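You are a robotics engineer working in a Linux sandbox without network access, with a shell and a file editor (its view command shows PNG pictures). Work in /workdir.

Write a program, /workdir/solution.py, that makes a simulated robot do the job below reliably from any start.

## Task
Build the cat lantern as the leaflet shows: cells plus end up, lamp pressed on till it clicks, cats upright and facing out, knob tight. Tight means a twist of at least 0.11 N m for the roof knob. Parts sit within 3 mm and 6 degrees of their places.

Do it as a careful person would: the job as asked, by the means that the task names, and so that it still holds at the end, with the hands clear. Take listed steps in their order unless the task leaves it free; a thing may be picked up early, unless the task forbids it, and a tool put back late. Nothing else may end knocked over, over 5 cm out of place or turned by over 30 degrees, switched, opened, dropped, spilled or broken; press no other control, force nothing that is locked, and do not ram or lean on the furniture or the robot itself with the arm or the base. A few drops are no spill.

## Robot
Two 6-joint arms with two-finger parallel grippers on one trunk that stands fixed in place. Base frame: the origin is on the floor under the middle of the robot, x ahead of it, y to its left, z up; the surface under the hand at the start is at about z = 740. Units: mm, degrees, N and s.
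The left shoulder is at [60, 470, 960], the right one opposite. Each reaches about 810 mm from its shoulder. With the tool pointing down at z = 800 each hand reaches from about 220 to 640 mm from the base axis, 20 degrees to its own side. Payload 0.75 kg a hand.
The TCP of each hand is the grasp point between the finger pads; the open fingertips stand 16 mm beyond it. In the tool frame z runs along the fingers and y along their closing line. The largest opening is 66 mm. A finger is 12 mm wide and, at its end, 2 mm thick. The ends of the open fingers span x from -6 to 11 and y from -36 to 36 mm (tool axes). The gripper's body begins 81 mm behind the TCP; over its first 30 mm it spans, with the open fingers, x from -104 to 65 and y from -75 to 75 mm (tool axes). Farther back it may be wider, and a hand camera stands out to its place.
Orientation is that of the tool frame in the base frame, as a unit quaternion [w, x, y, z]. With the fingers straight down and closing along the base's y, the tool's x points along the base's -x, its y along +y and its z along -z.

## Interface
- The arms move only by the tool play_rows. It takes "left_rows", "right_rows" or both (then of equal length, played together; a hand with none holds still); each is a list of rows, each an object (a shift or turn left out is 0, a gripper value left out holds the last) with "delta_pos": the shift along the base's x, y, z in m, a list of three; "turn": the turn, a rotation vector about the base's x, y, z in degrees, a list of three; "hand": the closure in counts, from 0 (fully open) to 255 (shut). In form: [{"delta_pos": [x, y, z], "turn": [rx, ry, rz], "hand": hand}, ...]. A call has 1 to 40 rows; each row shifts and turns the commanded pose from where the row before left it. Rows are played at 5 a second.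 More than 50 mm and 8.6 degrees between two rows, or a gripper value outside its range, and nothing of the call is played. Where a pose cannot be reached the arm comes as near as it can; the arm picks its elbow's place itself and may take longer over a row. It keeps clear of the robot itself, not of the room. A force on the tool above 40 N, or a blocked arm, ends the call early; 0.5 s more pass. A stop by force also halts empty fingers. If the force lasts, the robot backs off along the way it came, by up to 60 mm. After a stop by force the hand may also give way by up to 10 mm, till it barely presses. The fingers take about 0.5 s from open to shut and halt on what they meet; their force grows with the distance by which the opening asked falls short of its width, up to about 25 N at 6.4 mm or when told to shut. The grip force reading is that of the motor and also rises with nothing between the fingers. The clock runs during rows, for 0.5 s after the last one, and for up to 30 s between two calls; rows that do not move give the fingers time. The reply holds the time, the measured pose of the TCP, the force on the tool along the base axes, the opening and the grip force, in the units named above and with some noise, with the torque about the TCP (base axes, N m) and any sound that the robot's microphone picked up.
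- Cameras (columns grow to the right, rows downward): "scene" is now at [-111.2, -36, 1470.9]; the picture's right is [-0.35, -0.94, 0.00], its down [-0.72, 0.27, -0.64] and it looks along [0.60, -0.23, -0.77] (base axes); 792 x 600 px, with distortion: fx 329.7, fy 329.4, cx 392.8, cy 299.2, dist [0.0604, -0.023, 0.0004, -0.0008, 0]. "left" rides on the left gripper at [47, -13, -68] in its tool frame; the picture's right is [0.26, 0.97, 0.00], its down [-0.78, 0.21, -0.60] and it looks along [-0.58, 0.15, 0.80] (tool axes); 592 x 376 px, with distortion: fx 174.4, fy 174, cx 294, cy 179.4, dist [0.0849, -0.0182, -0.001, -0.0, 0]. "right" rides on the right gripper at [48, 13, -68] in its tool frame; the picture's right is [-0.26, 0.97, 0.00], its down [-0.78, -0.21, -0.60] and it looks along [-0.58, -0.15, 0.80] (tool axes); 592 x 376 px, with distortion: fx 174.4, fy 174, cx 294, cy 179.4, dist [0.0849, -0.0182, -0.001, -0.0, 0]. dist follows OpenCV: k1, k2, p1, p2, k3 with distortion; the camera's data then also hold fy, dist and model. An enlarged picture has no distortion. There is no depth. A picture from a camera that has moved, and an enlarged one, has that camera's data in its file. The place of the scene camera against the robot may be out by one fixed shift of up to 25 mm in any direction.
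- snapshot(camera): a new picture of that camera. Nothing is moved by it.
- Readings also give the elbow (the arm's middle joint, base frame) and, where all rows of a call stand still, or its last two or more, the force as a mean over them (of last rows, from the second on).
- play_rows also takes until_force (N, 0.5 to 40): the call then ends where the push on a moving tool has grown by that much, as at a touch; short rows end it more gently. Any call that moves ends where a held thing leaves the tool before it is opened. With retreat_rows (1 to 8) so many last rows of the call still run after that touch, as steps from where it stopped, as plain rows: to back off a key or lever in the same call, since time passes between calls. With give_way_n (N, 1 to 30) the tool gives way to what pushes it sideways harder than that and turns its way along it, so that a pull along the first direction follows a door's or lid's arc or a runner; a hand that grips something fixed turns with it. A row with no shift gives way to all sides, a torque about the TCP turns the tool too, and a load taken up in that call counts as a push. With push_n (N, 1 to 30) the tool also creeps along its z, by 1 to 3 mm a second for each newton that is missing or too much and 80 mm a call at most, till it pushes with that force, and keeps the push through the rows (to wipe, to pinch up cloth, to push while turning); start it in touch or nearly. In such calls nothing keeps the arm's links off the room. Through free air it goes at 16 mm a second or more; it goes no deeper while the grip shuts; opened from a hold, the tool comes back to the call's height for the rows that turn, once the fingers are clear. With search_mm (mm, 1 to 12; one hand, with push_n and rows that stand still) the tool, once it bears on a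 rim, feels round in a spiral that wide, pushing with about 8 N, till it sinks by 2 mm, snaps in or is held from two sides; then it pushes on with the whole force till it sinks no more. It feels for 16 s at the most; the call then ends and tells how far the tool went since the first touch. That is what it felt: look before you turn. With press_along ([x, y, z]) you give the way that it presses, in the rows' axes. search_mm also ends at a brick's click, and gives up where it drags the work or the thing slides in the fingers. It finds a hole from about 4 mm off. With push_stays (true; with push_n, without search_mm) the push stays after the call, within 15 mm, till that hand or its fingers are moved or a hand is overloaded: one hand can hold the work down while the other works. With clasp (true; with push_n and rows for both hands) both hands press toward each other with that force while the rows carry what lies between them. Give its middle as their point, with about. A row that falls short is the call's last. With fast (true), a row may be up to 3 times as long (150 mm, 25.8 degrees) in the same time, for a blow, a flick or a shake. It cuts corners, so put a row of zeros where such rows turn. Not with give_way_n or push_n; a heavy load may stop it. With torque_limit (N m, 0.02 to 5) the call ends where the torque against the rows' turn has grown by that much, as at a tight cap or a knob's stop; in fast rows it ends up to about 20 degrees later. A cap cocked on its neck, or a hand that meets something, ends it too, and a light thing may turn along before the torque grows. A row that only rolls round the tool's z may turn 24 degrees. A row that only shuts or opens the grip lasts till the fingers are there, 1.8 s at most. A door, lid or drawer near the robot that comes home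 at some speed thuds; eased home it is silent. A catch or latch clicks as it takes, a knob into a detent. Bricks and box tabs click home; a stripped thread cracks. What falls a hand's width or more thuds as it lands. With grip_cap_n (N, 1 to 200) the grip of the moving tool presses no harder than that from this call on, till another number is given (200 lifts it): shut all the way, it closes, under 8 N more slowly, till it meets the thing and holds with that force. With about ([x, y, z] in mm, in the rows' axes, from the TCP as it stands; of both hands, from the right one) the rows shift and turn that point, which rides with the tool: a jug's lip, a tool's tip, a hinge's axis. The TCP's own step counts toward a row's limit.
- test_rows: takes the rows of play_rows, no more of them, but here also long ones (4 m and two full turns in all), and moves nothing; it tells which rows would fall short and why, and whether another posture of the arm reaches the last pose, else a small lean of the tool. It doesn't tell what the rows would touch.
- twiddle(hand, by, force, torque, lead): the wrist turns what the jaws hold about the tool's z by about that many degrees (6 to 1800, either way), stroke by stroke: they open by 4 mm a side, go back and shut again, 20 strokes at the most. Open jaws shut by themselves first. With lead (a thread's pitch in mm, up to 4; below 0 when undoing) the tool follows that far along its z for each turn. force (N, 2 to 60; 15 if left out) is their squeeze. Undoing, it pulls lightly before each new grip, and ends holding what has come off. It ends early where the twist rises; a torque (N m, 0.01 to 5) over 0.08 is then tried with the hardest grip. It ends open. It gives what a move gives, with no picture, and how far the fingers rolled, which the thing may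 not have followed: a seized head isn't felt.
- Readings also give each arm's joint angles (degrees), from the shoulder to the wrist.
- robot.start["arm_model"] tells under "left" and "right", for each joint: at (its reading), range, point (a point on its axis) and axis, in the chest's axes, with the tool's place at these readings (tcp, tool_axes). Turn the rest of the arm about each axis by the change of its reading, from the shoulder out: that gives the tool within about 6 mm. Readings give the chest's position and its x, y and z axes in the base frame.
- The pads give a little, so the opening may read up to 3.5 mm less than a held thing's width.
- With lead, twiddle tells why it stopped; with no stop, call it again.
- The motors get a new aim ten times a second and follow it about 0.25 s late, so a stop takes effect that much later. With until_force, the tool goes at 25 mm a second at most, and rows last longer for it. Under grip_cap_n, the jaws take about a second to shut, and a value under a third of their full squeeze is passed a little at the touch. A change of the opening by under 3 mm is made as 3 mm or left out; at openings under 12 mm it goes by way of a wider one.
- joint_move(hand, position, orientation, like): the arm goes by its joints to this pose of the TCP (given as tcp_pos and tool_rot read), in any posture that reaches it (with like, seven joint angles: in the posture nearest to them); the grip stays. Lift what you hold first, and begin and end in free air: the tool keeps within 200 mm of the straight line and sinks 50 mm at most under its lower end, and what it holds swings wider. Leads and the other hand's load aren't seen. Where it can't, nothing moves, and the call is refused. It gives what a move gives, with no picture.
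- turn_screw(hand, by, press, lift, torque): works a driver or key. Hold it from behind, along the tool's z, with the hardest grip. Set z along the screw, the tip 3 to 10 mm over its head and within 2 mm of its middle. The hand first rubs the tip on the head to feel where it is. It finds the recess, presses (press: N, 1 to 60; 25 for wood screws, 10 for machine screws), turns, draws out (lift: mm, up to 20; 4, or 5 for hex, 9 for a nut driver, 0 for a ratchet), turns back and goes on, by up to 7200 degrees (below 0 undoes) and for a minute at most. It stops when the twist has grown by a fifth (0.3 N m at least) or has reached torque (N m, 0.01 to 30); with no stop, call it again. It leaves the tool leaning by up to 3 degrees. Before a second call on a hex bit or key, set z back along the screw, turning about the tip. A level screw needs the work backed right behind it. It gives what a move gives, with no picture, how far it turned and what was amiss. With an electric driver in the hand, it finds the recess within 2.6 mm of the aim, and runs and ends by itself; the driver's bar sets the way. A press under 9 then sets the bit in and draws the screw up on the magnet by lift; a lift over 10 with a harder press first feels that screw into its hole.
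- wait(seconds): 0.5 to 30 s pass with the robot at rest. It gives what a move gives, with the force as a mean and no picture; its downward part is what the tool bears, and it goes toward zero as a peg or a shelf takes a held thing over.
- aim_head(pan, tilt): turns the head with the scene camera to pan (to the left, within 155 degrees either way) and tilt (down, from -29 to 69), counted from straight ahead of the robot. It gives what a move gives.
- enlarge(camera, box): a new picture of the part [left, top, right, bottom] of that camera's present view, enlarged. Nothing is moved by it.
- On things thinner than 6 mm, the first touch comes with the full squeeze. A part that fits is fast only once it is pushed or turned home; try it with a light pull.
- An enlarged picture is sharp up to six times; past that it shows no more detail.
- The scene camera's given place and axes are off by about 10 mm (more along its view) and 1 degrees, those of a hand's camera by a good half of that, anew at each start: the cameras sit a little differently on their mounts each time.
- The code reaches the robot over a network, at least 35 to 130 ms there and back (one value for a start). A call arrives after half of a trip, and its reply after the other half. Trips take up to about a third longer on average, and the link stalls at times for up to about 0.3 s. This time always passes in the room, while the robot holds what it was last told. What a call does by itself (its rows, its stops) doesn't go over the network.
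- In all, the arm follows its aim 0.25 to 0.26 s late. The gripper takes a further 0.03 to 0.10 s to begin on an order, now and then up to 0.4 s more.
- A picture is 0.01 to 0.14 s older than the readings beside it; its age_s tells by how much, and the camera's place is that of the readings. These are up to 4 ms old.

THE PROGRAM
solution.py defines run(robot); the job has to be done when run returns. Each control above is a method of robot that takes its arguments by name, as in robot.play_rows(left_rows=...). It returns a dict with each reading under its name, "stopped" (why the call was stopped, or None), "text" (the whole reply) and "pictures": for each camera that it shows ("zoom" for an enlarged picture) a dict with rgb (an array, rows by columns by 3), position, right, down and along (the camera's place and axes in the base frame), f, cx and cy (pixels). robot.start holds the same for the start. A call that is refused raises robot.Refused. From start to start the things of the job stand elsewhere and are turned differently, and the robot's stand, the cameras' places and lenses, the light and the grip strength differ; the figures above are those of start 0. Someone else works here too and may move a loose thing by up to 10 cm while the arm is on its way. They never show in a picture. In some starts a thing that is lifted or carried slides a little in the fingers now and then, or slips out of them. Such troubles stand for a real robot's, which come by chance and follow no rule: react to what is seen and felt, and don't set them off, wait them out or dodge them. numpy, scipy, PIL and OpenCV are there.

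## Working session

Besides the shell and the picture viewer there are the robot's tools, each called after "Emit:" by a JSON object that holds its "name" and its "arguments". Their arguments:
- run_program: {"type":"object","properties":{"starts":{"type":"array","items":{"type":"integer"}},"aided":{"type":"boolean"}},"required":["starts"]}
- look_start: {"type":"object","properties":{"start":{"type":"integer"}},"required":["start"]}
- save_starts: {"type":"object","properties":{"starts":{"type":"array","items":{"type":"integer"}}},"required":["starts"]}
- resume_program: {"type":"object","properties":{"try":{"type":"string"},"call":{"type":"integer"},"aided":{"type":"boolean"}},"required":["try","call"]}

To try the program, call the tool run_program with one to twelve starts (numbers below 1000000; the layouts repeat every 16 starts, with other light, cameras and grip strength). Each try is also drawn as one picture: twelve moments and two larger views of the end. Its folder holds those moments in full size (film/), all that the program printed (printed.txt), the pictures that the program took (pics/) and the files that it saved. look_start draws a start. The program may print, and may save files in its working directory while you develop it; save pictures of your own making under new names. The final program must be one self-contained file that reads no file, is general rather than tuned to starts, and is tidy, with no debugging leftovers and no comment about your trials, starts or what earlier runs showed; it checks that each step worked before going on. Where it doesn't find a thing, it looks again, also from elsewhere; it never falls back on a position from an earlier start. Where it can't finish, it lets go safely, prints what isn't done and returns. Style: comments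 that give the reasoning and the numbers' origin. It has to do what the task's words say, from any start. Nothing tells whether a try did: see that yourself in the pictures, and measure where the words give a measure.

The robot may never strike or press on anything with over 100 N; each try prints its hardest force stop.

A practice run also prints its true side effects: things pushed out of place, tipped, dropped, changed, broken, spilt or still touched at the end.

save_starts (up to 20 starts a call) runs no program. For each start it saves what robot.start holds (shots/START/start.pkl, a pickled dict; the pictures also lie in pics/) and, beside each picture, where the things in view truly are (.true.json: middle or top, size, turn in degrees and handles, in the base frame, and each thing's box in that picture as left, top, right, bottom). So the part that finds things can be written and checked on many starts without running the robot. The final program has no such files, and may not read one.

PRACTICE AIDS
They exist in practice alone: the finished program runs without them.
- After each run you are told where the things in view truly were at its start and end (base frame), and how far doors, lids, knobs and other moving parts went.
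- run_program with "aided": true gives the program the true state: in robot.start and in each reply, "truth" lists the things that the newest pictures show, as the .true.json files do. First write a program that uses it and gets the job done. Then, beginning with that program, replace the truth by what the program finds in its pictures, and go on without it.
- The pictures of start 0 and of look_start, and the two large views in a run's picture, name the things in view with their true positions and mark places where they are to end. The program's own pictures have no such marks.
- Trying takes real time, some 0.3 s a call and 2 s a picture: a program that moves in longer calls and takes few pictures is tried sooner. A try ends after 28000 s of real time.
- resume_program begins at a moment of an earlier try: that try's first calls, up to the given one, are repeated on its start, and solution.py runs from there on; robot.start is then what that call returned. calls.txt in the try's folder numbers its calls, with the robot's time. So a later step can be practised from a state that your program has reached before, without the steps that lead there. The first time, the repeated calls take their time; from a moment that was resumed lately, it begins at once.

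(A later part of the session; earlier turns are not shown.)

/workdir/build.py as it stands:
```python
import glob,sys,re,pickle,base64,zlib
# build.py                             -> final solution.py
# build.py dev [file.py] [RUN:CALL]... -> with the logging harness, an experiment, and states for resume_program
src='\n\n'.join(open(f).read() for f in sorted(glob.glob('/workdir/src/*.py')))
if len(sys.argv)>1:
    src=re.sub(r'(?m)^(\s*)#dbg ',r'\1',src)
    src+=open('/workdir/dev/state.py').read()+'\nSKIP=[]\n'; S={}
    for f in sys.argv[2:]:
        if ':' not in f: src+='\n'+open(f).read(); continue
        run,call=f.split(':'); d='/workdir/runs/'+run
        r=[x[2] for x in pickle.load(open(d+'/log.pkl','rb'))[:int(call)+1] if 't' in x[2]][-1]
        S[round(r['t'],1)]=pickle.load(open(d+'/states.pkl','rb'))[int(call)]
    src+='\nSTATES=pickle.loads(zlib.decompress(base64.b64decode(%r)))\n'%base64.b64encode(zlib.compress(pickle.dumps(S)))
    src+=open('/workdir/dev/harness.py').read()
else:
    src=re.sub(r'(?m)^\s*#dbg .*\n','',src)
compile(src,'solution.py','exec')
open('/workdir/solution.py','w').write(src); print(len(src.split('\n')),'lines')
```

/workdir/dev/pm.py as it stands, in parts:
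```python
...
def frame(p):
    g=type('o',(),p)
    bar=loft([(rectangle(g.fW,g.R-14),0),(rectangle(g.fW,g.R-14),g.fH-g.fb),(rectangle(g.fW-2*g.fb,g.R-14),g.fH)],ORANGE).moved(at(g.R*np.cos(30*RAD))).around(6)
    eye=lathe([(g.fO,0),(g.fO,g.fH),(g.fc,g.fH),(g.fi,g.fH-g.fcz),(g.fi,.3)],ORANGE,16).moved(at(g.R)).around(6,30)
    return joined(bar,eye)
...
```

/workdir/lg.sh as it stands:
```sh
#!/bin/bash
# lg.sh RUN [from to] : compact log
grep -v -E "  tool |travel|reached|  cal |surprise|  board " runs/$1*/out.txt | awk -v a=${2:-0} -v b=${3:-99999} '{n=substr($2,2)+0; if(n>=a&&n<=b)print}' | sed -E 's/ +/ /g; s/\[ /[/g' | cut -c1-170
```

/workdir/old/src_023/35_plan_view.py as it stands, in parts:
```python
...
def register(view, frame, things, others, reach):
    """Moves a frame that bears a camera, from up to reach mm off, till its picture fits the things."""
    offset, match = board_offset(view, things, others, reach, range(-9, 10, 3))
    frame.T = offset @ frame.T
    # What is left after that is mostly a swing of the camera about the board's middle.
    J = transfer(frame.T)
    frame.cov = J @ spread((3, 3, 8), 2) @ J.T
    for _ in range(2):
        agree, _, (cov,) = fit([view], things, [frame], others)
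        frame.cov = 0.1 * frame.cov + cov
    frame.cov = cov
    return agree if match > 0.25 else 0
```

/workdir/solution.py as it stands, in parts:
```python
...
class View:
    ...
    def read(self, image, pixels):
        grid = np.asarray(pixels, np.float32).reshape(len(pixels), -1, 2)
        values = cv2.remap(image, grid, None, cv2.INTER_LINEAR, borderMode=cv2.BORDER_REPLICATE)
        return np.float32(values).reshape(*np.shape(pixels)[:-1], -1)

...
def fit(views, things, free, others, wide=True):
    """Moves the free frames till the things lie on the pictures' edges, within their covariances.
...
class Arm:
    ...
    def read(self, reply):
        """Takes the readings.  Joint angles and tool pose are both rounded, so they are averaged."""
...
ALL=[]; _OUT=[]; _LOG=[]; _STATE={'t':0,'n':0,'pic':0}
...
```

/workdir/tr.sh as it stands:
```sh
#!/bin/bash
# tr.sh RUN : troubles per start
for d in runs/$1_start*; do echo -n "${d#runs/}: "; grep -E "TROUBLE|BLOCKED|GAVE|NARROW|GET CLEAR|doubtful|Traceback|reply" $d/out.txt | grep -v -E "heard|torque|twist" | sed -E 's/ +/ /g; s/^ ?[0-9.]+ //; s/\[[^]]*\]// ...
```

```bash
cd /workdir; cat src/10_geometry.py src/25_gripper.py src/35_plan_view.py; sed -n 1,130p src/30_vision.py
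```

```text
"""Builds the cat lantern: cells, lamp, diffuser, posts, panels, top frame, roof and knob, in the leaflet's order.

The fits leave under a millimetre of play, and the arms are read several millimetres off.  So the
program holds a model of every part, lays its edges over enlarged pictures, and works in the
frame of the board that bears the kit:

1. The scene camera finds the board, and each arm is calibrated against it with its own camera.
2. The loose parts are searched for; the others stand in holders on the board.
3. For each part a grip is chosen that serves where it lies and where it belongs, if need be with
   a pass to the other hand or a stop on the board.
4. The part is measured before it is gripped, in the hand, on its way into the seat and after it
   is let go.  If a check fails, the step is tried again; a part that is lost is sought anew.
5. The lamp is pressed till its click is heard, and the knob is turned till its twist is felt.
"""

from contextlib import suppress

import cv2
import numpy as np
from scipy.optimize import linear_sum_assignment
from scipy.spatial import cKDTree
from scipy.spatial.transform import Rotation

# ---------------------------------------------------------------- poses
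# A pose is a 4x4 matrix in mm.  A small change of one is a 6-vector in its own
# axes: a shift in mm, then a turn in degrees.

X, Y, Z = np.eye(3)
RAD = np.pi / 180
norm = np.linalg.norm


def unit(v):
    return v / np.maximum(norm(v, axis=-1, keepdims=True), 1e-12)


def turn(vector):
    """The rotation matrix of a rotation vector in degrees."""
    return cv2.Rodrigues(np.asarray(vector, float) * RAD)[0]


def turn_of(R):
    return Rotation.from_matrix(R[:3, :3]).as_rotvec(degrees=True)


def pose(p=(0, 0, 0), R=np.eye(3)):
    """A pose from a place and axes, or a stack of poses from stacks of them."""
    T = np.zeros(np.broadcast_shapes(np.shape(p)[:-1], R.shape[:-2]) + (4, 4))
    T[..., :3, :3], T[..., :3, 3], T[..., 3, 3] = R, p, 1
    return T


def at(x=0, y=0, z=0, yaw=0):
    return pose((x, y, z), turn(Z * yaw))


def inv(T):
    R = np.swapaxes(T[..., :3, :3], -1, -2)
    return pose(-(R @ T[..., :3, 3:])[..., 0], R)


def carry(T, points):
    return np.asarray(points, float) @ T[:3, :3].T + T[:3, 3]


def nudged(T, change):
    return T @ pose(change[:3], turn(change[3:]))


def change_of(A, B):
    """The change that nudges pose A into pose B."""
    D = inv(A) @ B
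    return np.r_[D[:3, 3], turn_of(D)]


def shifted(T, shift):
    return pose(T[..., :3, 3] + shift, T[..., :3, :3])


def spread(shift, angle):
    """The covariance of a pose from its standard deviations in mm and degrees."""
    return np.diag(np.r_[np.ones(3) * shift, np.ones(3) * angle] ** 2)


def transfer(T):
    """The matrix that turns a change of a frame into that of a frame fixed to it at T."""
    A = np.zeros((6, 6))
    A[:3, :3] = A[3:, 3:] = T[:3, :3].T
    A[:3, 3:] = T[:3, :3].T @ np.cross(np.eye(3), T[:3, 3]).T * RAD
    return A


def heading(angle):
    return np.array([np.cos(angle * RAD), np.sin(angle * RAD), 0])


def bearing(v):
    return np.arctan2(v[1], v[0]) / RAD


def wrapped(angle, period=360):
    return (angle + period / 2) % period - period / 2


def angle_between(a, b):
    return np.arccos(np.clip((unit(a) * unit(b)).sum(-1), -1, 1)) / RAD


# ---------------------------------------------------------------- shapes

class Shape:
    """A surface: triangles with their colours, and the edges that may show in a picture."""

    def __init__(self, triangles, colours, edges, normals, sharp):
        self.triangles, self.colours = triangles, colours
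        self.edges, self.normals, self.sharp = edges, normals, sharp
        corners = triangles.reshape(-1, 3)
        self.low, self.high = corners.min(0), corners.max(0)
        self.middle = (self.low + self.high) / 2
        self.radius = norm(corners - self.middle, axis=1).max()

    def moved(self, T):
        return Shape(carry(T, self.triangles), self.colours, carry(T, self.edges),
                     self.normals @ T[:3, :3].T, self.sharp)

    def around(self, count, phase=0):
        return joined(*(self.moved(at(yaw=phase + k * 360 / count)) for k in range(count)))


def joined(*shapes):
    return Shape(*(np.concatenate([getattr(s, name) for s in shapes])
                   for name in ('triangles', 'colours', 'edges', 'normals', 'sharp')))


def loft(layers, colour):
    """The closed surface through outlines given as (corners, z).

    Corners run anticlockwise; layers go up the outside and down into any hollow.
    colour is one RGB value, or one for each band from the bottom cap to the top cap.
    """
    rings = [np.c_[outline, np.full(len(outline), z)] for outline, z in layers]
    rings = np.array([rings[0] * 0 + rings[0].mean(0), *rings, rings[-1] * 0 + rings[-1].mean(0)])
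    ahead = np.roll(rings, -1, axis=1)
    a, b, c, d = rings[:-1], ahead[:-1], ahead[1:], rings[1:]
    normal = unit(np.cross(c - a, d - b))
    paint = np.broadcast_to(np.reshape(colour, (-1, 1, 3)), a.shape).astype(float)
    triangles = np.concatenate([np.stack([a, b, c], 2)[1:], np.stack([a, c, d], 2)[:-1]])
    colours = np.concatenate([paint[1:], paint[:-1]])
    edges = np.concatenate([np.stack([a, b], 2)[1:], np.stack([a, d], 2)[1:-1]]).reshape(-1, 2, 3)
    normals = np.concatenate([np.stack([normal[:-1], normal[1:]], 2),
                              np.stack([np.roll(normal, 1, axis=1), normal], 2)[1:-1]]).reshape(-1, 2, 3)
    # Faces that meet at over 35 degrees, or differ in colour, show their edge from any side.
    sharp = (normals[:, 0] * normals[:, 1]).sum(1) < np.cos(35 * RAD)
    sharp[:paint[1:, :, 0].size] |= (paint[1:] != paint[:-1]).any(2).ravel()
    return Shape(triangles.reshape(-1, 3, 3), colours.reshape(-1, 3), edges, normals, sharp)


def polygon(count, radius, phase=0):
    return radius * np.array([heading(phase + k * 360 / count)[:2] for k in range(count)])


def slab(x0, x1, y0, y1):
    return np.array([[x1, y1], [x0, y1], [x0, y0], [x1, y0]], float)


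def rectangle(x, y):
    return slab(-x / 2, x / 2, -y / 2, y / 2)


def lathe(profile, colour, count=24, phase=0):
    return loft([(polygon(count, r, phase), z) for r, z in profile], colour)


def block(x, y, z0, z1, colour):
    return loft([(rectangle(x, y), z0), (rectangle(x, y), z1)], colour)
# ---------------------------------------------------------------- the robot and the room
# The hand is measured in the scene camera's pictures and given in the tool's frame.

def box(x0, x1, y0, y1, z0, z1):
    return loft([(slab(x0, x1, y0, y1), z0), (slab(x0, x1, y0, y1), z1)], GREY)


def finger(way):
    """A finger whose tip touches y = 0, from sections (z, x from, x to, y from, y to)."""
    sections = [(-78, -15, 21, 7, 32), (-56, -27, 25, 7.4, 33), (-42, -22.8, 20, 6, 27.7), (16, -1.6, 8.5, 0, 1.7)]
    return loft([(slab(x0, x1, *sorted((way * y0, way * y1))), z) for z, x0, x1, y0, y1 in sections], GREY)


FINGERS = [finger(1), finger(-1)]
# The rail, the wrist, the housing and its stalk on the back of the hand, and the hand's camera.
PALMS = {side: joined(box(-20, 22, -75, 75, -111, -75), box(-28, 28, -28, 28, -200, -111),
                      box(-106, -55, -23, 23, -142, -92), box(-55, -20, -18, 18, -135, -88),
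                      box(34, 66, y - 15, y + 15, -92, -60)) for side, y in (('left', -13), ('right', 13))}
LOWER_ARM = box(-42, 42, -34, 34, -300, 22)
PINCH = np.array([3.4, 0, 11])                   # the middle of the pads, 5 mm behind the tips
DECK = box(-150, 180, -620, 620, 700, 835)       # the plate that the arms stand on, in the robot's frame
# The leaflet leans back by 30.5 degrees behind the board.  The wedge holds it wherever it may stand there.
LEAFLET = loft([(slab(0.59 * z, 0.59 * z + 4, -211, 211), z) for z in np.linspace(0, 262, 19)], WHITE)
LEAFLET_REST = (180, 35, TABLE_Z + 1)
WEDGE = loft([(slab(z / 2 - 42, 200, -310, 310), z) for z in range(0, 300, 20)], WHITE)
# ---------------------------------------------------------------- finding the board from far off

def drawn_flat(eye, things, corner, size, step):
    """The things as seen from eye, thrown onto the board's plane: rows along y, step mm a pixel."""
    image = np.zeros((size[1], size[0], 3), np.float32)
    triangles = np.concatenate([carry(t.place(), t.shape.triangles) for t in things])
    colours = np.concatenate([t.shape.colours for t in things])
    rays = triangles - eye
    shown = np.flatnonzero(((np.cross(rays[:, 0], rays[:, 1]) * rays[:, 2]).sum(1) < 0)
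                           & (rays[..., 2].max(1) < -20))
    spots = (eye - rays * eye[2] / np.minimum(rays[..., 2:], -20))[..., :2]
    spots = np.round((spots - corner) / step * 16).astype(np.int32)
    for k in shown[np.argsort(triangles[shown, :, 2].mean(1))]:
        cv2.fillConvexPoly(image, spots[k], colours[k].tolist(), cv2.LINE_8, 4)
    return image


def contrast(image, valid, blur):
    """How each pixel's colour stands out from its surroundings, whatever the light."""
    weight = valid[..., None].astype(np.float32)
    level = np.log(image + 30) * weight
    around = cv2.GaussianBlur(level, (0, 0), blur) / (cv2.GaussianBlur(weight, (0, 0), blur)[..., None] + 1e-3)
    return np.tanh(2 * (level - around)) * weight


def board_offsets(view, things, covers, reach, yaws):
    """Shifts and turns in the board's plane that may take a camera to its place, the likeliest first.

    The picture is thrown onto that plane, and a drawing of the things is slid over it.
    """
    step, half = 3, np.array([BOARD_X, BOARD_Y])
    drawing = drawn_flat(view.camera.place()[:3, 3], things, -half, 2 * half // step, step)
    pattern = contrast(drawing, drawing.any(2), 10)
    size = 2 * (half + reach) // step
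    grid = np.stack([*np.meshgrid(np.arange(size[0]), np.arange(size[1])), np.zeros(size[::-1])], -1)
    grid = grid * step - [*(half + reach), 0]
    covered, peaks = view.covered(covers), []
    for yaw in yaws:
        pixels = view.project(carry(at(yaw=yaw), grid))
        valid = view.inside(pixels) & (view.read(covered, pixels)[..., 0] == 0)
        seen = contrast(view.read(view.smooth, pixels), valid, 10)
        power = cv2.matchTemplate(np.float32(valid), (pattern ** 2).sum(2), cv2.TM_CCORR)
        clutter = cv2.matchTemplate((seen ** 2).sum(2), np.ones_like(pattern[..., 0]), cv2.TM_CCORR)
        score = cv2.matchTemplate(seen, pattern, cv2.TM_CCORR) / np.sqrt(
            np.maximum(power, 0.2 * (pattern ** 2).sum()) * np.maximum(clutter, 1))
        peaks += [(score[v, u], inv(at(yaw=yaw) @ at(u * step - reach, v * step - reach)))
                  for v, u in np.argwhere(score == cv2.dilate(score, np.ones((9, 9), np.uint8)))]
    return [offset for _, offset in sorted(peaks, key=lambda peak: -peak[0])]


def register(view, frame, things, others, reach):
    """Moves a frame that bears a camera, from up to reach mm off, till its picture fits the things.

    The holders stand in even rows, so a pose that is off by a row fits much of the picture too.
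    Several are therefore fitted, and that again from the best.  Returns the share that agrees.
    """
    tried = []
    for _ in range(3):
        first = frame.T
        for offset in board_offsets(view, things, others, reach, range(-9, 10, 3))[:10]:
            # What is left after that is mostly a swing of the camera about the board's middle.
            frame.T = offset @ first
            J = transfer(frame.T)
            frame.cov = J @ spread((3, 3, 8), 2) @ J.T
            for _ in range(2):
                agree, count, (cov,) = fit([view], things, [frame], others)
                frame.cov = 0.1 * frame.cov + cov
            tried.append((agree, frame.T, cov))
            #dbg ALL.append((agree,count,frame.T))
        agree, frame.T, frame.cov = max(tried, key=lambda t: t[0])
        if agree > 0.6:
            break
    return agree
# ---------------------------------------------------------------- seeing
# Poses are measured by laying the edges of the shapes over those of a picture.

class Frame:
    """An uncertain pose in a parent frame (the board, if none), and the shape that stands there."""

    def __init__(self, T, cov=None, parent=None, shape=None):
        self.T, self.cov, self.parent, self.shape = T, cov, parent, shape

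    def place(self):
        return self.T if self.parent is None else self.parent.place() @ self.T

    def rides_on(self, other):
        return self is other or self.parent is not None and self.parent.rides_on(other)

    def attach(self, parent):
        self.T = self.place() if parent is None else inv(parent.place()) @ self.place()
        self.parent = parent


class View:
    """An enlarged picture (these have no distortion) and the frame of its camera."""

    def __init__(self, picture, camera):
        self.camera, self.covers, self.light = camera, [], np.zeros(3)
        self.f, self.centre = picture['f'], np.array([picture['cx'], picture['cy']])
        smooth = cv2.GaussianBlur(np.asarray(picture['rgb'], np.float32), (0, 0), 0.9)
        self.smooth, self.size = cv2.convertScaleAbs(smooth), np.array(smooth.shape[1::-1])
        # Whole numbers spare memory; the slopes count in sixteenths of a grey level a pixel.
        self.gx, self.gy = (np.int16(np.round(cv2.Sobel(smooth, cv2.CV_32F, k, 1 - k, scale=2))) for k in (1, 0))
        # Most pixels lie on no edge, so the median slope is the camera's grain.
        self.faint = max(32.0, 2.5 * float(np.median(np.hypot(self.gx[::3, ::3], self.gy[::3, ::3]))))
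        self.found = self.distances = None

    def freeze(self, covers):
        """Makes the view fit to keep: notes where its camera and the robot's own parts now are."""
        self.camera = Frame(self.camera.place()) if self.camera.parent else self.camera
        self.covers = [Frame(thing.place(), shape=thing.shape) for thing in covers]
        return self

    def pixels(self, points):
        """Where points given in the camera's axes show."""
        return points[..., :2] / np.maximum(points[..., 2:], 1e-6) * self.f + self.centre

    def project(self, points):
        return self.pixels(carry(inv(self.camera.place()), points))

    def rays(self, pixels):
        flat = (np.asarray(pixels, float) - self.centre) / self.f
        return np.concatenate([flat, np.ones_like(flat[..., :1])], -1)

    def on_level(self, pixels, z):
        """The points at height z that these pixels show."""
        T = self.camera.place()
        way = self.rays(pixels) @ T[:3, :3].T
        return T[:3, 3] + way * ((z - T[2, 3]) / way[..., 2:])

    def inside(self, pixels, border=4):
        return ((pixels > border) & (pixels < self.size - 1 - border)).all(-1)

    def read(self, image, pixels):
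        grid = np.asarray(pixels, np.float32).reshape(len(pixels), -1, 2)
        values = cv2.remap(image, grid, None, cv2.INTER_LINEAR, borderMode=cv2.BORDER_REPLICATE)
        return np.float32(values).reshape(*np.shape(pixels)[:-1], -1)

    def edge_distances(self):
        """For each of 8 directions, every pixel's distance (in quarters) to the nearest edge that faces that way."""
        if self.distances is None:
            best = np.argmax(np.hypot(self.gx, self.gy), 2)[..., None]
            gx, gy = (np.take_along_axis(g, best, 2)[..., 0] for g in (self.gx, self.gy))
            self.found = cv2.Canny(gx, gy, self.faint, 1.8 * self.faint, L2gradient=True) > 0
            way = np.arctan2(gy, gx) * (8 / np.pi)
            blanks = (np.uint8(~self.found | (np.abs(wrapped(way - k, 8)) > 0.9)) for k in range(8))
            self.distances = np.array([np.uint8(np.minimum(4 * cv2.distanceTransform(blank, cv2.DIST_L2, 3) + 0.5, 255))
                                       for blank in blanks])
        return self.distances

    def surfaces(self, things):
        """The triangles that face the camera within its view, in its axes, and whose they are."""
        back = inv(self.camera.place())
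        low, high = self.rays([[0, 0], self.size])[:, :2]
        found, owners = [np.zeros((0, 3, 3))], [np.zeros((0, 2), int)]
        for k, thing in enumerate(things):
            t = carry(back @ thing.place(), thing.shape.triangles)
            out = (t[..., :2] < low * t[..., 2:]).all(1) | (t[..., :2] > high * t[..., 2:]).all(1)
            keep = np.flatnonzero(~out.any(1))
            keep = keep[(np.cross(t[keep, 0], t[keep, 1]) * t[keep, 2]).sum(1) < 0]
            found.append(t[keep])
            owners.append(np.c_[np.full(len(keep), k), keep])
        return np.concatenate(found), np.concatenate(owners)

    def covered(self, things):
        """A picture that is 1 where these things show."""
        mask = np.zeros(self.size[::-1], np.uint8)
        for corners in self.surfaces(things)[0]:
            kept = []
            for a, b in zip(corners, np.roll(corners, -1, axis=0)):
                kept += [a] if a[2] > 5 else []
                kept += [a + (b - a) * (5 - a[2]) / (b[2] - a[2])] if (a[2] > 5) != (b[2] > 5) else []
            if kept:
                cv2.fillConvexPoly(mask, np.round(self.pixels(np.array(kept))).astype(np.int32), 1)
        return mask

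    def cast(self, triangles, pixels):
        """The depth of the nearest of these triangles at each pixel, and its index (-1 for none)."""
        rays = self.rays(pixels).astype(np.float32)
        sides = np.cross(triangles, np.roll(triangles, -1, axis=1))
        volume = (sides[:, 0] * triangles[:, 2]).sum(1)
        walls = unit(sides).astype(np.float32)
        depth, index = np.full(len(rays), np.inf), np.full(len(rays), -1)
        for start in range(0, len(rays), 1000):
            i, j = np.nonzero(np.logical_and.reduce([rays[start:start + 1000] @ walls[:, k].T <= 0
                                                     for k in range(3)]))
            i += start
            far = volume[j] / np.minimum((rays[i] * sides[j].sum(1)).sum(1), -1e-9)
            order = np.argsort(-far)
            depth[i[order]], index[i[order]] = far[order], j[order]
        return depth, index


class Outline:
    """Points along those edges of some things that a view should show."""

    def __init__(self, view, things, others, most=700, whole=False):
        self.view, self.things = view, things
        back = inv(view.camera.place())
        ends, owner = [], []
        for k, thing in enumerate(things):
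            T, shape = back @ thing.place(), thing.shape
            e = carry(T, shape.edges)
```

```bash
cd /workdir; sed -n 60,260p src/55_finding.py; tail -12 src/20_shapes.py
```

```text
        if part.kind is CELLS and abs(part.T[2, 2]) < 0.5:
            colours[(colours == BLUE).all(1)] = AZURE
        for colour, leeway in SHADING.items():
            mine = spots[(colours == colour).all(1)]
            if len(mine) > 5:
                miss = (np.median(hues(view.read(view.smooth, mine)), 0) - view.light - hues(colour)) / leeway
                misses.setdefault(colour, []).append(miss @ miss)
    return np.exp(-np.mean([np.median(m) for m in misses.values()]) / 12) if misses else 0


def cat_likeness(view, panel, others):
    """How well the blue of a view correlates with the cat's body and head on a panel's -x face."""
    y, z = np.mgrid[-10:17:2, 12:61:2].reshape(2, -1)
    cat = (np.hypot((y - 2) / 8.5, (z - 23.8) / 13.8) < 1) | (np.hypot(y - 2.7, z - 43.5) < 6.5)
    spots = view.project(carry(panel.place(), np.c_[0 * y - 1.5, y, z]))
    # The fingers are as dark as the cat, so spots within 4 mm of them do not count.
    free = np.uint8(shown(view, spots, panel, others)[:, 0] >= 0).reshape(14, -1)
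    free = cv2.erode(free, np.ones((5, 5), np.uint8)).ravel() > 0
    if free.mean() < 0.5 or angle_between(panel.middle() - view.camera.place()[:3, 3], panel.place()[:3, 0]) > 70:
        return 0
    cat, blue = cat[free], view.read(view.smooth, spots[free])[:, 2]
    return unit(cat - cat.mean()) @ unit(blue.mean() - blue)


def stray_spots(view, known):
    """Pixels round which a view has many edges that the known things do not explain."""
    view.edge_distances()
    explained = cv2.dilate(view.covered(view.covers), np.ones((9, 9), np.uint8))
    for spot in np.round(Outline(view, known, [], most=20000).pixels).astype(int):
        cv2.circle(explained, tuple(spot.tolist()), 4, 1, -1)
    v, u = np.nonzero(view.found & (explained == 0))
    slope = norm(np.hypot(view.gx[v, u], view.gy[v, u]), axis=1)
    ground = view.on_level(np.c_[u, v], 10)
    mm = carry(inv(view.camera.place()), ground)[:, 2] / view.f
    x0, x1, y0, y1 = SEARCHED
    length = np.histogram2d(ground[:, 0], ground[:, 1], [np.arange(x0, x1, 3), np.arange(y0, y1, 3)],
                            weights=np.clip(mm, 0, 1.5) * slope / (slope + 8 * view.faint))[0]
    length = cv2.GaussianBlur(length.astype(np.float32), (0, 0), 2.7) * 46
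    spots = []
    while length.max() > 4 and len(spots) < 60:
        i, j = np.unravel_index(length.argmax(), length.shape)
        spots.append(view.project([x0 + 3 * i + 1.5, y0 + 3 * j + 1.5, 10]))
        cv2.circle(length, (int(j), int(i)), 6, 0, -1)
    return spots


def coloured(view, spot, kind):
    """Whether one of a kind's colours shows within 15 mm of a pixel."""
    grid = np.stack(np.meshgrid(*[np.arange(-15, 16, 2)] * 2, 0), -1).reshape(-1, 3)
    seen = hues(view.read(view.smooth, view.project(view.on_level(spot, 10) + grid))) - view.light
    return any((norm((seen - hues(colour)) / leeway, axis=1) < 1.7).mean() > 0.03
               for colour, leeway in SHADING.items() if (kind.shape.colours == colour).all(1).any())


def guesses(kind, view, spot):
    """The ways that a part of this kind can lie under a pixel: level, or leaning on something."""
    near = 6 + 0.8 * kind.shape.radius
    for R in kind.rests:
        turned = (kind.points - kind.shape.middle) @ R.T
        for level, lean in ((0, 0), (TABLE_Z, 0), (0, 16), (TABLE_Z, 16), (TABLE_Z, 34), (0, 40), (0, 65)):
            middle = view.on_level(spot, level - turned[:, 2].min())
            beyond = np.abs(middle[:2]) - [BOARD_X, BOARD_Y]
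            sides = np.flatnonzero((np.abs(beyond) < near) & (beyond.max() < near) & bool(level))
            if not lean:
                tilts = [np.eye(3)] if (beyond.max() > -5 if level else beyond.max() < near) else []
            elif kind.stands:
                tilts = [turn(np.cross(Z, np.eye(3)[k] * np.sign(middle[k])) * lean) for k in sides if R[2, 2] > 0.9]
            else:
                # Posts and panels fall among the holders, where any end or side may be propped up.
                propped = abs(R[2, 0]) > 0.9 and (len(sides) if level else beyond.max() < 0)
                ways = range(0, 360, 90) if kind is PANELS else (90, 270)
                tilts = [turn(heading(bearing(R[:, 2]) + way) * lean) for way in ways if propped]
            for tilt in tilts:
                middle = view.on_level(spot, level - (turned @ tilt[2]).min())
                part = Part(kind, pose(middle, tilt @ R) @ pose(-kind.shape.middle))
                rocking = 6 if lean else 0.7 if abs(R[2, 2]) > 0.99 else 3
                part.cov = doubt_at(part, (2, 2, 2 if lean else 0.3), (rocking, rocking, 6))
                if not kind.stands:
                    # They may also lie across other things, and so nearer to the camera.
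                    ray = np.r_[unit(middle - view.camera.place()[:3, 3]) @ part.T[:3, :3], 0, 0, 0]
                    part.cov = part.cov + np.outer(6 * ray, 6 * ray)
                yield part


def slid_to_edges(part, view):
    """Slides a guess over the table to where its outline fits best; returns how much that stands out."""
    outline = Outline(view, [part], [], most=45, whole=True)
    if len(outline.pixels) < 12:
        return 0
    middle = part.middle()
    scale = view.f / carry(inv(view.camera.place()), middle)[2]
    step = max(1, round(1.1 * scale))
    reach = int(min(0.7 * part.shape.radius + 4, 26) * scale / step)
    offsets = np.arange(-reach, reach + 1) * step
    way = np.round(np.arctan2(outline.normal[:, 1], outline.normal[:, 0]) * 8 / np.pi).astype(int) % 8
    u, v = (np.clip(outline.pixels[:, k, None].astype(int) + offsets, 0, view.size[k] - 1) for k in (0, 1))
    near = view.edge_distances()[way[:, None, None], v[:, :, None], u[:, None]] / 4 / max(1.3, 1.1 * scale)
    score = (1 / (1 + near * near)).mean(0)
    i, j = np.unravel_index(score.argmax(), score.shape)
    part.T = shifted(part.T, view.on_level(view.project(middle) + offsets[[j, i]], middle[2]) - middle)
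    return score.max() - score.mean()


def rests(part, room, slack):
    """Whether a part could lie there, give or take slack mm: inside nothing, and borne under its middle."""
    points = carry(part.place(), part.points)
    if (points[:, 2] < room.height(points) - slack).mean() > 0.1:
        return False
    borne = points[points[:, 2] < room.height(points, 2) + slack, :2] - part.middle()[:2]
    return len(borne) > 0 and max(borne.min(0).max(), -borne.max(0).min()) < 3 + slack


def overlap(part, other):
    """Whether two parts take up the same room."""
    gaps = cKDTree(carry(other.place(), other.points)).query(carry(part.place(), part.points))[0]
    return (gaps < 3).mean() > 0.1


def ends_agreement(part, views, others):
    """The share of the edges at the ends of a post or panel that the views bear out; the rest is all alike."""
    agree, (low, high) = [], (11.5, 82.5) if part.kind is POSTS else (0.4, 70)
    for outline in (Outline(view, [part], others, most=3000) for view in views):
        z = carry(inv(part.place()) @ outline.view.camera.place(), outline.points)[:, 2]
        agree += list(outline.agreement()[(z < low) | (z > high)])
    return sum(agree) / (len(agree) + 15)


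def find_slide(part, views, others):
    """Shifts a post or panel along its length to where its ends fit clearly better; returns whether it did."""
    first, tried = part.T, []
    for shift in range(-24, 13):
        part.T = first @ at(z=shift)
        tried.append((ends_agreement(part, views, others) - 0.08 * bool(shift), part.T))
    part.T = max(tried, key=lambda t: t[0])[1]
    return norm(part.T - first) > 0


def find_spin(post, views, others):
    """Turns a post about its axis to where its ends fit best."""
    first, cov, tried, J = post.T, post.cov, [], transfer(pose(-POST.middle))
    for yaw in range(-60, 60, 12):
        post.T, post.cov = first @ at(yaw=yaw), J @ spread(0.4, (0.4, 0.4, 5)) @ J.T
        fit(views, [post], [post], others, wide=False)
        tried.append((ends_agreement(post, views, others), post.T))
    best = max(tried, key=lambda t: t[0])[1]
    post.T, post.cov = best if abs(change_of(first, best)[5]) > 6 else first, cov


def rating(part, views, known):
    """Fits a guess to some views, and tells how well they bear it out: 0 to 1."""
    agree, count, _ = fit(views, [part], [part], known)
    colour = colour_match(views, part, known)
    if part.kind is POSTS and agree * colour > 0.3:
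        # Only its ends tell which way round a post lies.  Its grooves hardly show, so less has to agree.
        tried = []
        for part.T in (part.T, part.T @ pose(POST.middle, turn(X * 180)) @ pose(-POST.middle)):
            find_slide(part, views, known)
            find_spin(part, views, known)
            agree, count, _ = fit(views, [part], [part], known, wide=False)
            tried.append((0.4 * agree + 0.9 * ends_agreement(part, views, known), count, part.T))
        agree, count, part.T = max(tried, key=lambda t: t[0])
    #dbg part.note=(agree,count,colour)
    # Few edge points may agree by chance, so they count for less.
    return agree * count / (count + 40) * colour


def identify(wanted, searched, views, known, room, hints):
    """Guesses at parts of the wanted kinds, in the searched views and at the hints.

    Returns them with their ratings by all the views, the best first.
    """
    spots = [(view, spot) for view in searched for spot in stray_spots(view, known)]
    rated = []
    for hint in hints:
        part = Part(hint.kind, hint.T)
        part.cov = hint.cov
        rated.append((rating(part, sightings(views, part), known), part))
    for kind in dict.fromkeys(wanted):
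        slid = [(slid_to_edges(part, view), part, view) for view, spot in spots if coloured(view, spot, kind)
                for part in guesses(kind, view, spot)]
        tried = []
        for _, part, view in sorted(slid, key=lambda guess: -guess[0])[:300]:
            first = np.r_[part.middle(), 15 * part.T[:3, 2]]
            if any(norm(first - other) < 3 for other in tried) or not rests(part, room, 6):
                continue
            if colour_match([view], part, known) < 0.4:
                continue
            tried.append(first)
            seen = rating(part, [view] + sightings([v for v in views if v is not view], part, 2), known)
            # Most parts stand upright.
            rated.append((seen * rests(part, room, 2.5) * (1 if part.T[2, 2] > 0.7 else 0.95), part))
            if len(tried) >= 8 + 4 * wanted.count(kind):
                break
    return sorted(rated, key=lambda guess: -guess[0])
    .moved(at(CORNER)).around(6, 30))
CELL = lathe([(6.4, 0), (7.07, 0.8), (7.07, 34.25), (7.07, 48.85), (6.55, 49.65), (2.75, 49.65), (2.75, 50.2)],
             [BLUE] * 3 + [WHITE] * 3 + [STEEL] * 2)
LAMP = lathe([(4.2, 8), (4.2, 1.1), (5.3, 0), (23.05, 0), (23.05, 8), (9.95, 8), (9.95, 18), (5, 18.2), (5, 19.6)],
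             [WHITE] * 8 + [YELLOW] * 2, 32)
DIFFUSER = lathe([(10.5, 13.6), (10.5, 1), (11.5, 0), (13.57, 0), (13.57, 12.6), (12.5, 15.45), (3, 17.3)], AMBER, 32)
KNOB = lathe([(4.3, 9), (4.3, 0), (8.65, 0), (8.95, 0.3), (8.95, 10), (13.3, 12.05), (13.3, 22.1), (8.2, 25.9),
              (3, 26.4)], GOLD)
ROOF = joined(
    loft([(slab(38.2, x, -15, 15), z) for x, z in ((40.2, 0), (41.4, 2), (41.4, 6.8))], BROWN).around(6),
    lathe([(68, 6.8), (68, 9.3), (16.05, 33.5), (16.05, 46.3), (15.1, 47.8)], BROWN, 6, 30),
    lathe([(3.9, 47.8), (3.9, 56.4), (3.3, 57)], STEEL, 12))
```

```bash
cd /workdir; python build.py; awk 'length>120{print FILENAME": "FNR": "length}' solution.py; grep -n -i -E "dbg|print\(|open\(|pickle|trial|start [0-9]|run [0-9]|todo" solution.py; python - <<'E'
import ast,re,collections
s=open('/workdir/solution.py').read(); t=ast.parse(s)
names=collections.Counter(re.findall(r'[A-Za-z_]\w*',re.sub(r'(?s)""".*?"""|#[^\n]*','',s)))
for n in ast.walk(t):
    if isinstance(n,(ast.FunctionDef,ast.ClassDef)) and names[n.name]<2: print('unused def',n.name)
    if isinstance(n,ast.Name) and isinstance(n.ctx,ast.Store) and names[n.id]<2: print('unused name',n.id,n.lineno)
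    if isinstance(n,ast.Attribute) and isinstance(n.ctx,ast.Store) and names[n.attr]<2: print('unused attr',n.attr,n.lineno)
for f in ast.walk(t):
    if isinstance(f,ast.FunctionDef):
        st={n.id for n in ast.walk(f) if isinstance(n,ast.Name) and isinstance(n.ctx,ast.Store)}|{a.arg for a in f.args.args}
        ld={n.id for n in ast.walk(f) if isinstance(n,ast.Name) and isinstance(n.ctx,ast.Load)}
        if st-ld-{'_','self'}: print(f.name,st-ld-{'_','self'})
E
grep -n "def berths" -A62 solution.py; ./lg.sh 027_start187 500 545 | cut -c1-150 | tail -12; grep -B3 -A3 NARROW runs/027_start187/out.txt | cut -c1-170
```

```text
2502 lines
2498:        print('The lantern is built.')
2500:        print(f'Stopped: {trouble}.  Not done:', ', '.join(builder.undone))
unused def run
register {'count'}
1407:    def berths(self, arm, path, room, crowd):
1408-        """How wide a berth the arm and its load keep at each step of a path, as a share of a safe one."""
1409-        poses = np.array([arm.tool_at(q) for q in path])
1410-        forearms = np.array([T @ arm.wrist(q) for T, q in zip(poses, path)])
1411-        load = [carry(p.T, p.points) for p in self.parts if p.parent is arm.tool]
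1412-        hand = np.concatenate(hand_points(arm.side, arm.width) + load)
1413-        # Fast rows cut corners, so the farther from its ends, the wider a berth the path needs.
1414-        gone, shares = norm(poses[:, None, :3, 3] - poses[[0, -1], :3, 3], axis=2).min(1), []
1415-        for frames, points, least in ((poses, hand, 6), (forearms, FOREARM_POINTS, 10)):
1416-            placed = points @ frames[:, :3, :3].transpose(0, 2, 1) + frames[:, None, :3, 3]
1417-            shares.append(room.clearance(placed).min(1) / np.minimum(least + gone / 2, 18))
1418-            # The points of the other arm lie far apart, so a small gap to them counts for less.
1419-            gaps = crowd.query(placed[:, ::3], distance_upper_bound=41)[0].min(1)
1420-            shares.append((gaps / np.clip(gone * 0.6, 10, 40)) ** 2)
1421-        return np.minimum(np.min(shares, 0), 1)[1:]
1422-
1423-    def route(self, arm, goal):
1424-        """The stops and the pace of a way to these joint readings: straight, over the things or round them."""
1425-        room, other = self.room(), self.other(arm)
1426-        crowd = cKDTree(np.concatenate(
1427-            [carry(other.tool.T, np.concatenate(hand_points(other.side, other.width))),
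1428-             carry(other.forearm.T, FOREARM_POINTS),
1429-             *(carry(p.place(), p.points) for p in self.parts if p.parent is other.tool)]))
1430-
1431-        def moved(q, rise, back):
1432-            T = arm.tool_at(q)
1433-            for inward in range(0, 200, 15):
1434-                near = arm.joints(shifted(T, Z * rise - T[:3, 2] * back - inward * heading(q[0])))
1435-                if near[2] > LOWEST[2]:
1436-                    break
1437-            return np.clip(near, LOWEST, HIGHEST)
1438-
1439-        detours = [[]]
1440-        for rise, back in ((50, 0), (0, 70), (100, 0), (50, 120), (160, 0)):
1441-            first, last = moved(arm.q, rise, back), moved(goal, rise, back)
1442-            detours += [[first], [last], [first, last]]
1443-        detours += [[first, self.rest_joints(arm), last] for first, last in detours[3::3]]
1444-        # Among tall things the hand may have to go and come along its fingers.
1445-        outs, ins = ([], [moved(arm.q, 0, 35)]), ([goal], [moved(goal, 0, 35), goal])
1446-        least, best = np.inf, None
1447-        for stops in (out + detour + last for detour in detours for out in outs for last in ins):
1448-            # About 6 mm lie between the checked poses, by how far a degree of each joint takes the hand.
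1449-            path = np.concatenate([np.linspace(a, b, int(np.abs((b - a) * [9, 9, 7, 4, 4, 2]).max() / 6) + 2)[1:]
1450-                                   for a, b in zip([arm.q] + stops, stops)])
1451-            shares = self.berths(arm, np.r_[[arm.q], path], room, crowd)
1452-            # Where there is no wide way, the least narrow one is taken, and slowly.
1453-            risk = ((1 - shares) ** 2).sum()
1454-            if shares.min() > 0.2 and risk + len(path) / 1000 < least:
1455-                least, best = risk + len(path) / 1000, (stops, max(shares.min(), 0.5) ** 1.5)
1456-                if risk < 0.02:
1457-                    break
1458-        return best
1459-
1460-    def get_clear(self, arm):
1461-        """Lifts a hand, and what it holds, straight out from among the things."""
1462-        load = [carry(part.place(), part.points) for part in self.parts if part.parent is arm.tool]
1463-        points = np.concatenate([carry(arm.tool.T, hand_points(arm.side, arm.width)[0]), *load])
1464-        rise = (self.room().height(points, 12) - points[:, 2]).max() + 8
1465-        if rise > 0:
1466-            arm.slide(shifted(arm.tool.T, Z * rise), 6, free=False)
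1467-
1468-    def travel(self, arm, goal):
1469-        """Takes an arm to these joint readings.  A hand that is hemmed in rises first."""
 850.6 #523 down 68.50 2 [-1.43 -0.03 -2.3 ] [-0.8 -2.2 -2.5]
 850.6 #527 measure panel [(0.95, 235), (0.98, 241)] [0.94] [-0.04 -0.43 -0.25 -0.55 0.11 -0.06]
 850.6 #527 line [0.36 -1.77 0. -0.54 -0.11 -0.81] 65.94
 854.6 #528 down 60 0 [-0.35 0.75 -2.28] [5.8 10.2 -2.3]
 856.8 #529 down 42 0 [0.24 0.79 -0.72] [-1.6 -0.4 -1.8]
 859.2 #530 down 24 0 [0.17 0.74 -0.29] [4.7 6.9 -1.2]
 861.0 #531 down 16 0 [-0.91 -0.25 -1.59] [-2. -4.2 -2.7]
 864.6 #537 measure panel [(0.89, 27)] [0.49 0.33] [0.03 0.07 0.73 0.12 0.35 -0.32]
 864.6 #537 SEATED panel [-0.04 -0.15 0.73 0.12 0.35 -0.32]
 864.6 #537 mem 278
 864.6 #537 CHOSE panel [-6.39 325. 35.47] left tilt 22.00 [0. -14. 26.]
 891.0 #544 measure panel [(0.9, 115), (0.84, 249)] [0.85] [1.88 0.36 -0.24 0.09 0.22 0.12]
 864.6 #537   mem 278
 864.6 #537 CHOSE panel [ -6.39 325.    35.47] left tilt 22.00 [  0. -14.  26.]
 864.6 #537 travel right [ -5.7  -29.96 116.7    1.    83.31  -5.73] 1 115 0.00 1.00 
 875.1 #539 travel left [-44.    48.5   61.74  11.67  88.86  47.37] 2 127 2.32 0.24 NARROW
 891.0 #542   tool left 0.69 550 [-1.1  -1.03  0.73 -0.15 -0.03 -0.11]
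 891.0 #544   measure panel [(0.9, 115), (0.84, 249)] [0.85] [ 1.88  0.36 -0.24  0.09  0.22  0.12]
 893.5 #546   tool left 0.74 527 [0.15 0.15 0.18 0.51 0.01 0.13]
```

```bash
cd /workdir; python - <<'E'
def sub(f,a,b):
    s=open(f).read(); assert s.count(a)==1,(f,a[:50],s.count(a)); open(f,'w').write(s.replace(a,b))
sub('src/35_plan_view.py','agree, count, (cov,) = fit([view], things, [frame], others)','agree, _, (cov,) = fit([view], things, [frame], others)')
sub('src/35_plan_view.py','            #dbg ALL.append((agree,count,frame.T))\n','')
sub('src/60_bench.py','''            # Where there is no wide way, the least narrow one is taken, and slowly.
            risk = ((1 - shares) ** 2).sum()
            if shares.min() > 0.2 and risk + len(path) / 1000 < least:
                least, best = risk + len(path) / 1000, (stops, max(shares.min(), 0.5) ** 1.5)
''','''            # Where there is no wide way, the least narrow one is taken, and slowly; of like ones, the shortest.
            risk = ((1 - shares) ** 2).sum()
            if shares.min() > 0.2 and risk + len(path) / 1000 < least:
                least, best = risk + len(path) / 1000, (stops, max(shares.min(), 0.5) ** 1.5)
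''')
E
sed -i 's/NARROW|GET CLEAR|/NARROW|LOOK AGAIN|/' tr.sh; python build.py; cp solution.py old/final_028.py; python build.py dev; cp -r src old/src_028
```

```text
2502 lines
2618 lines
```

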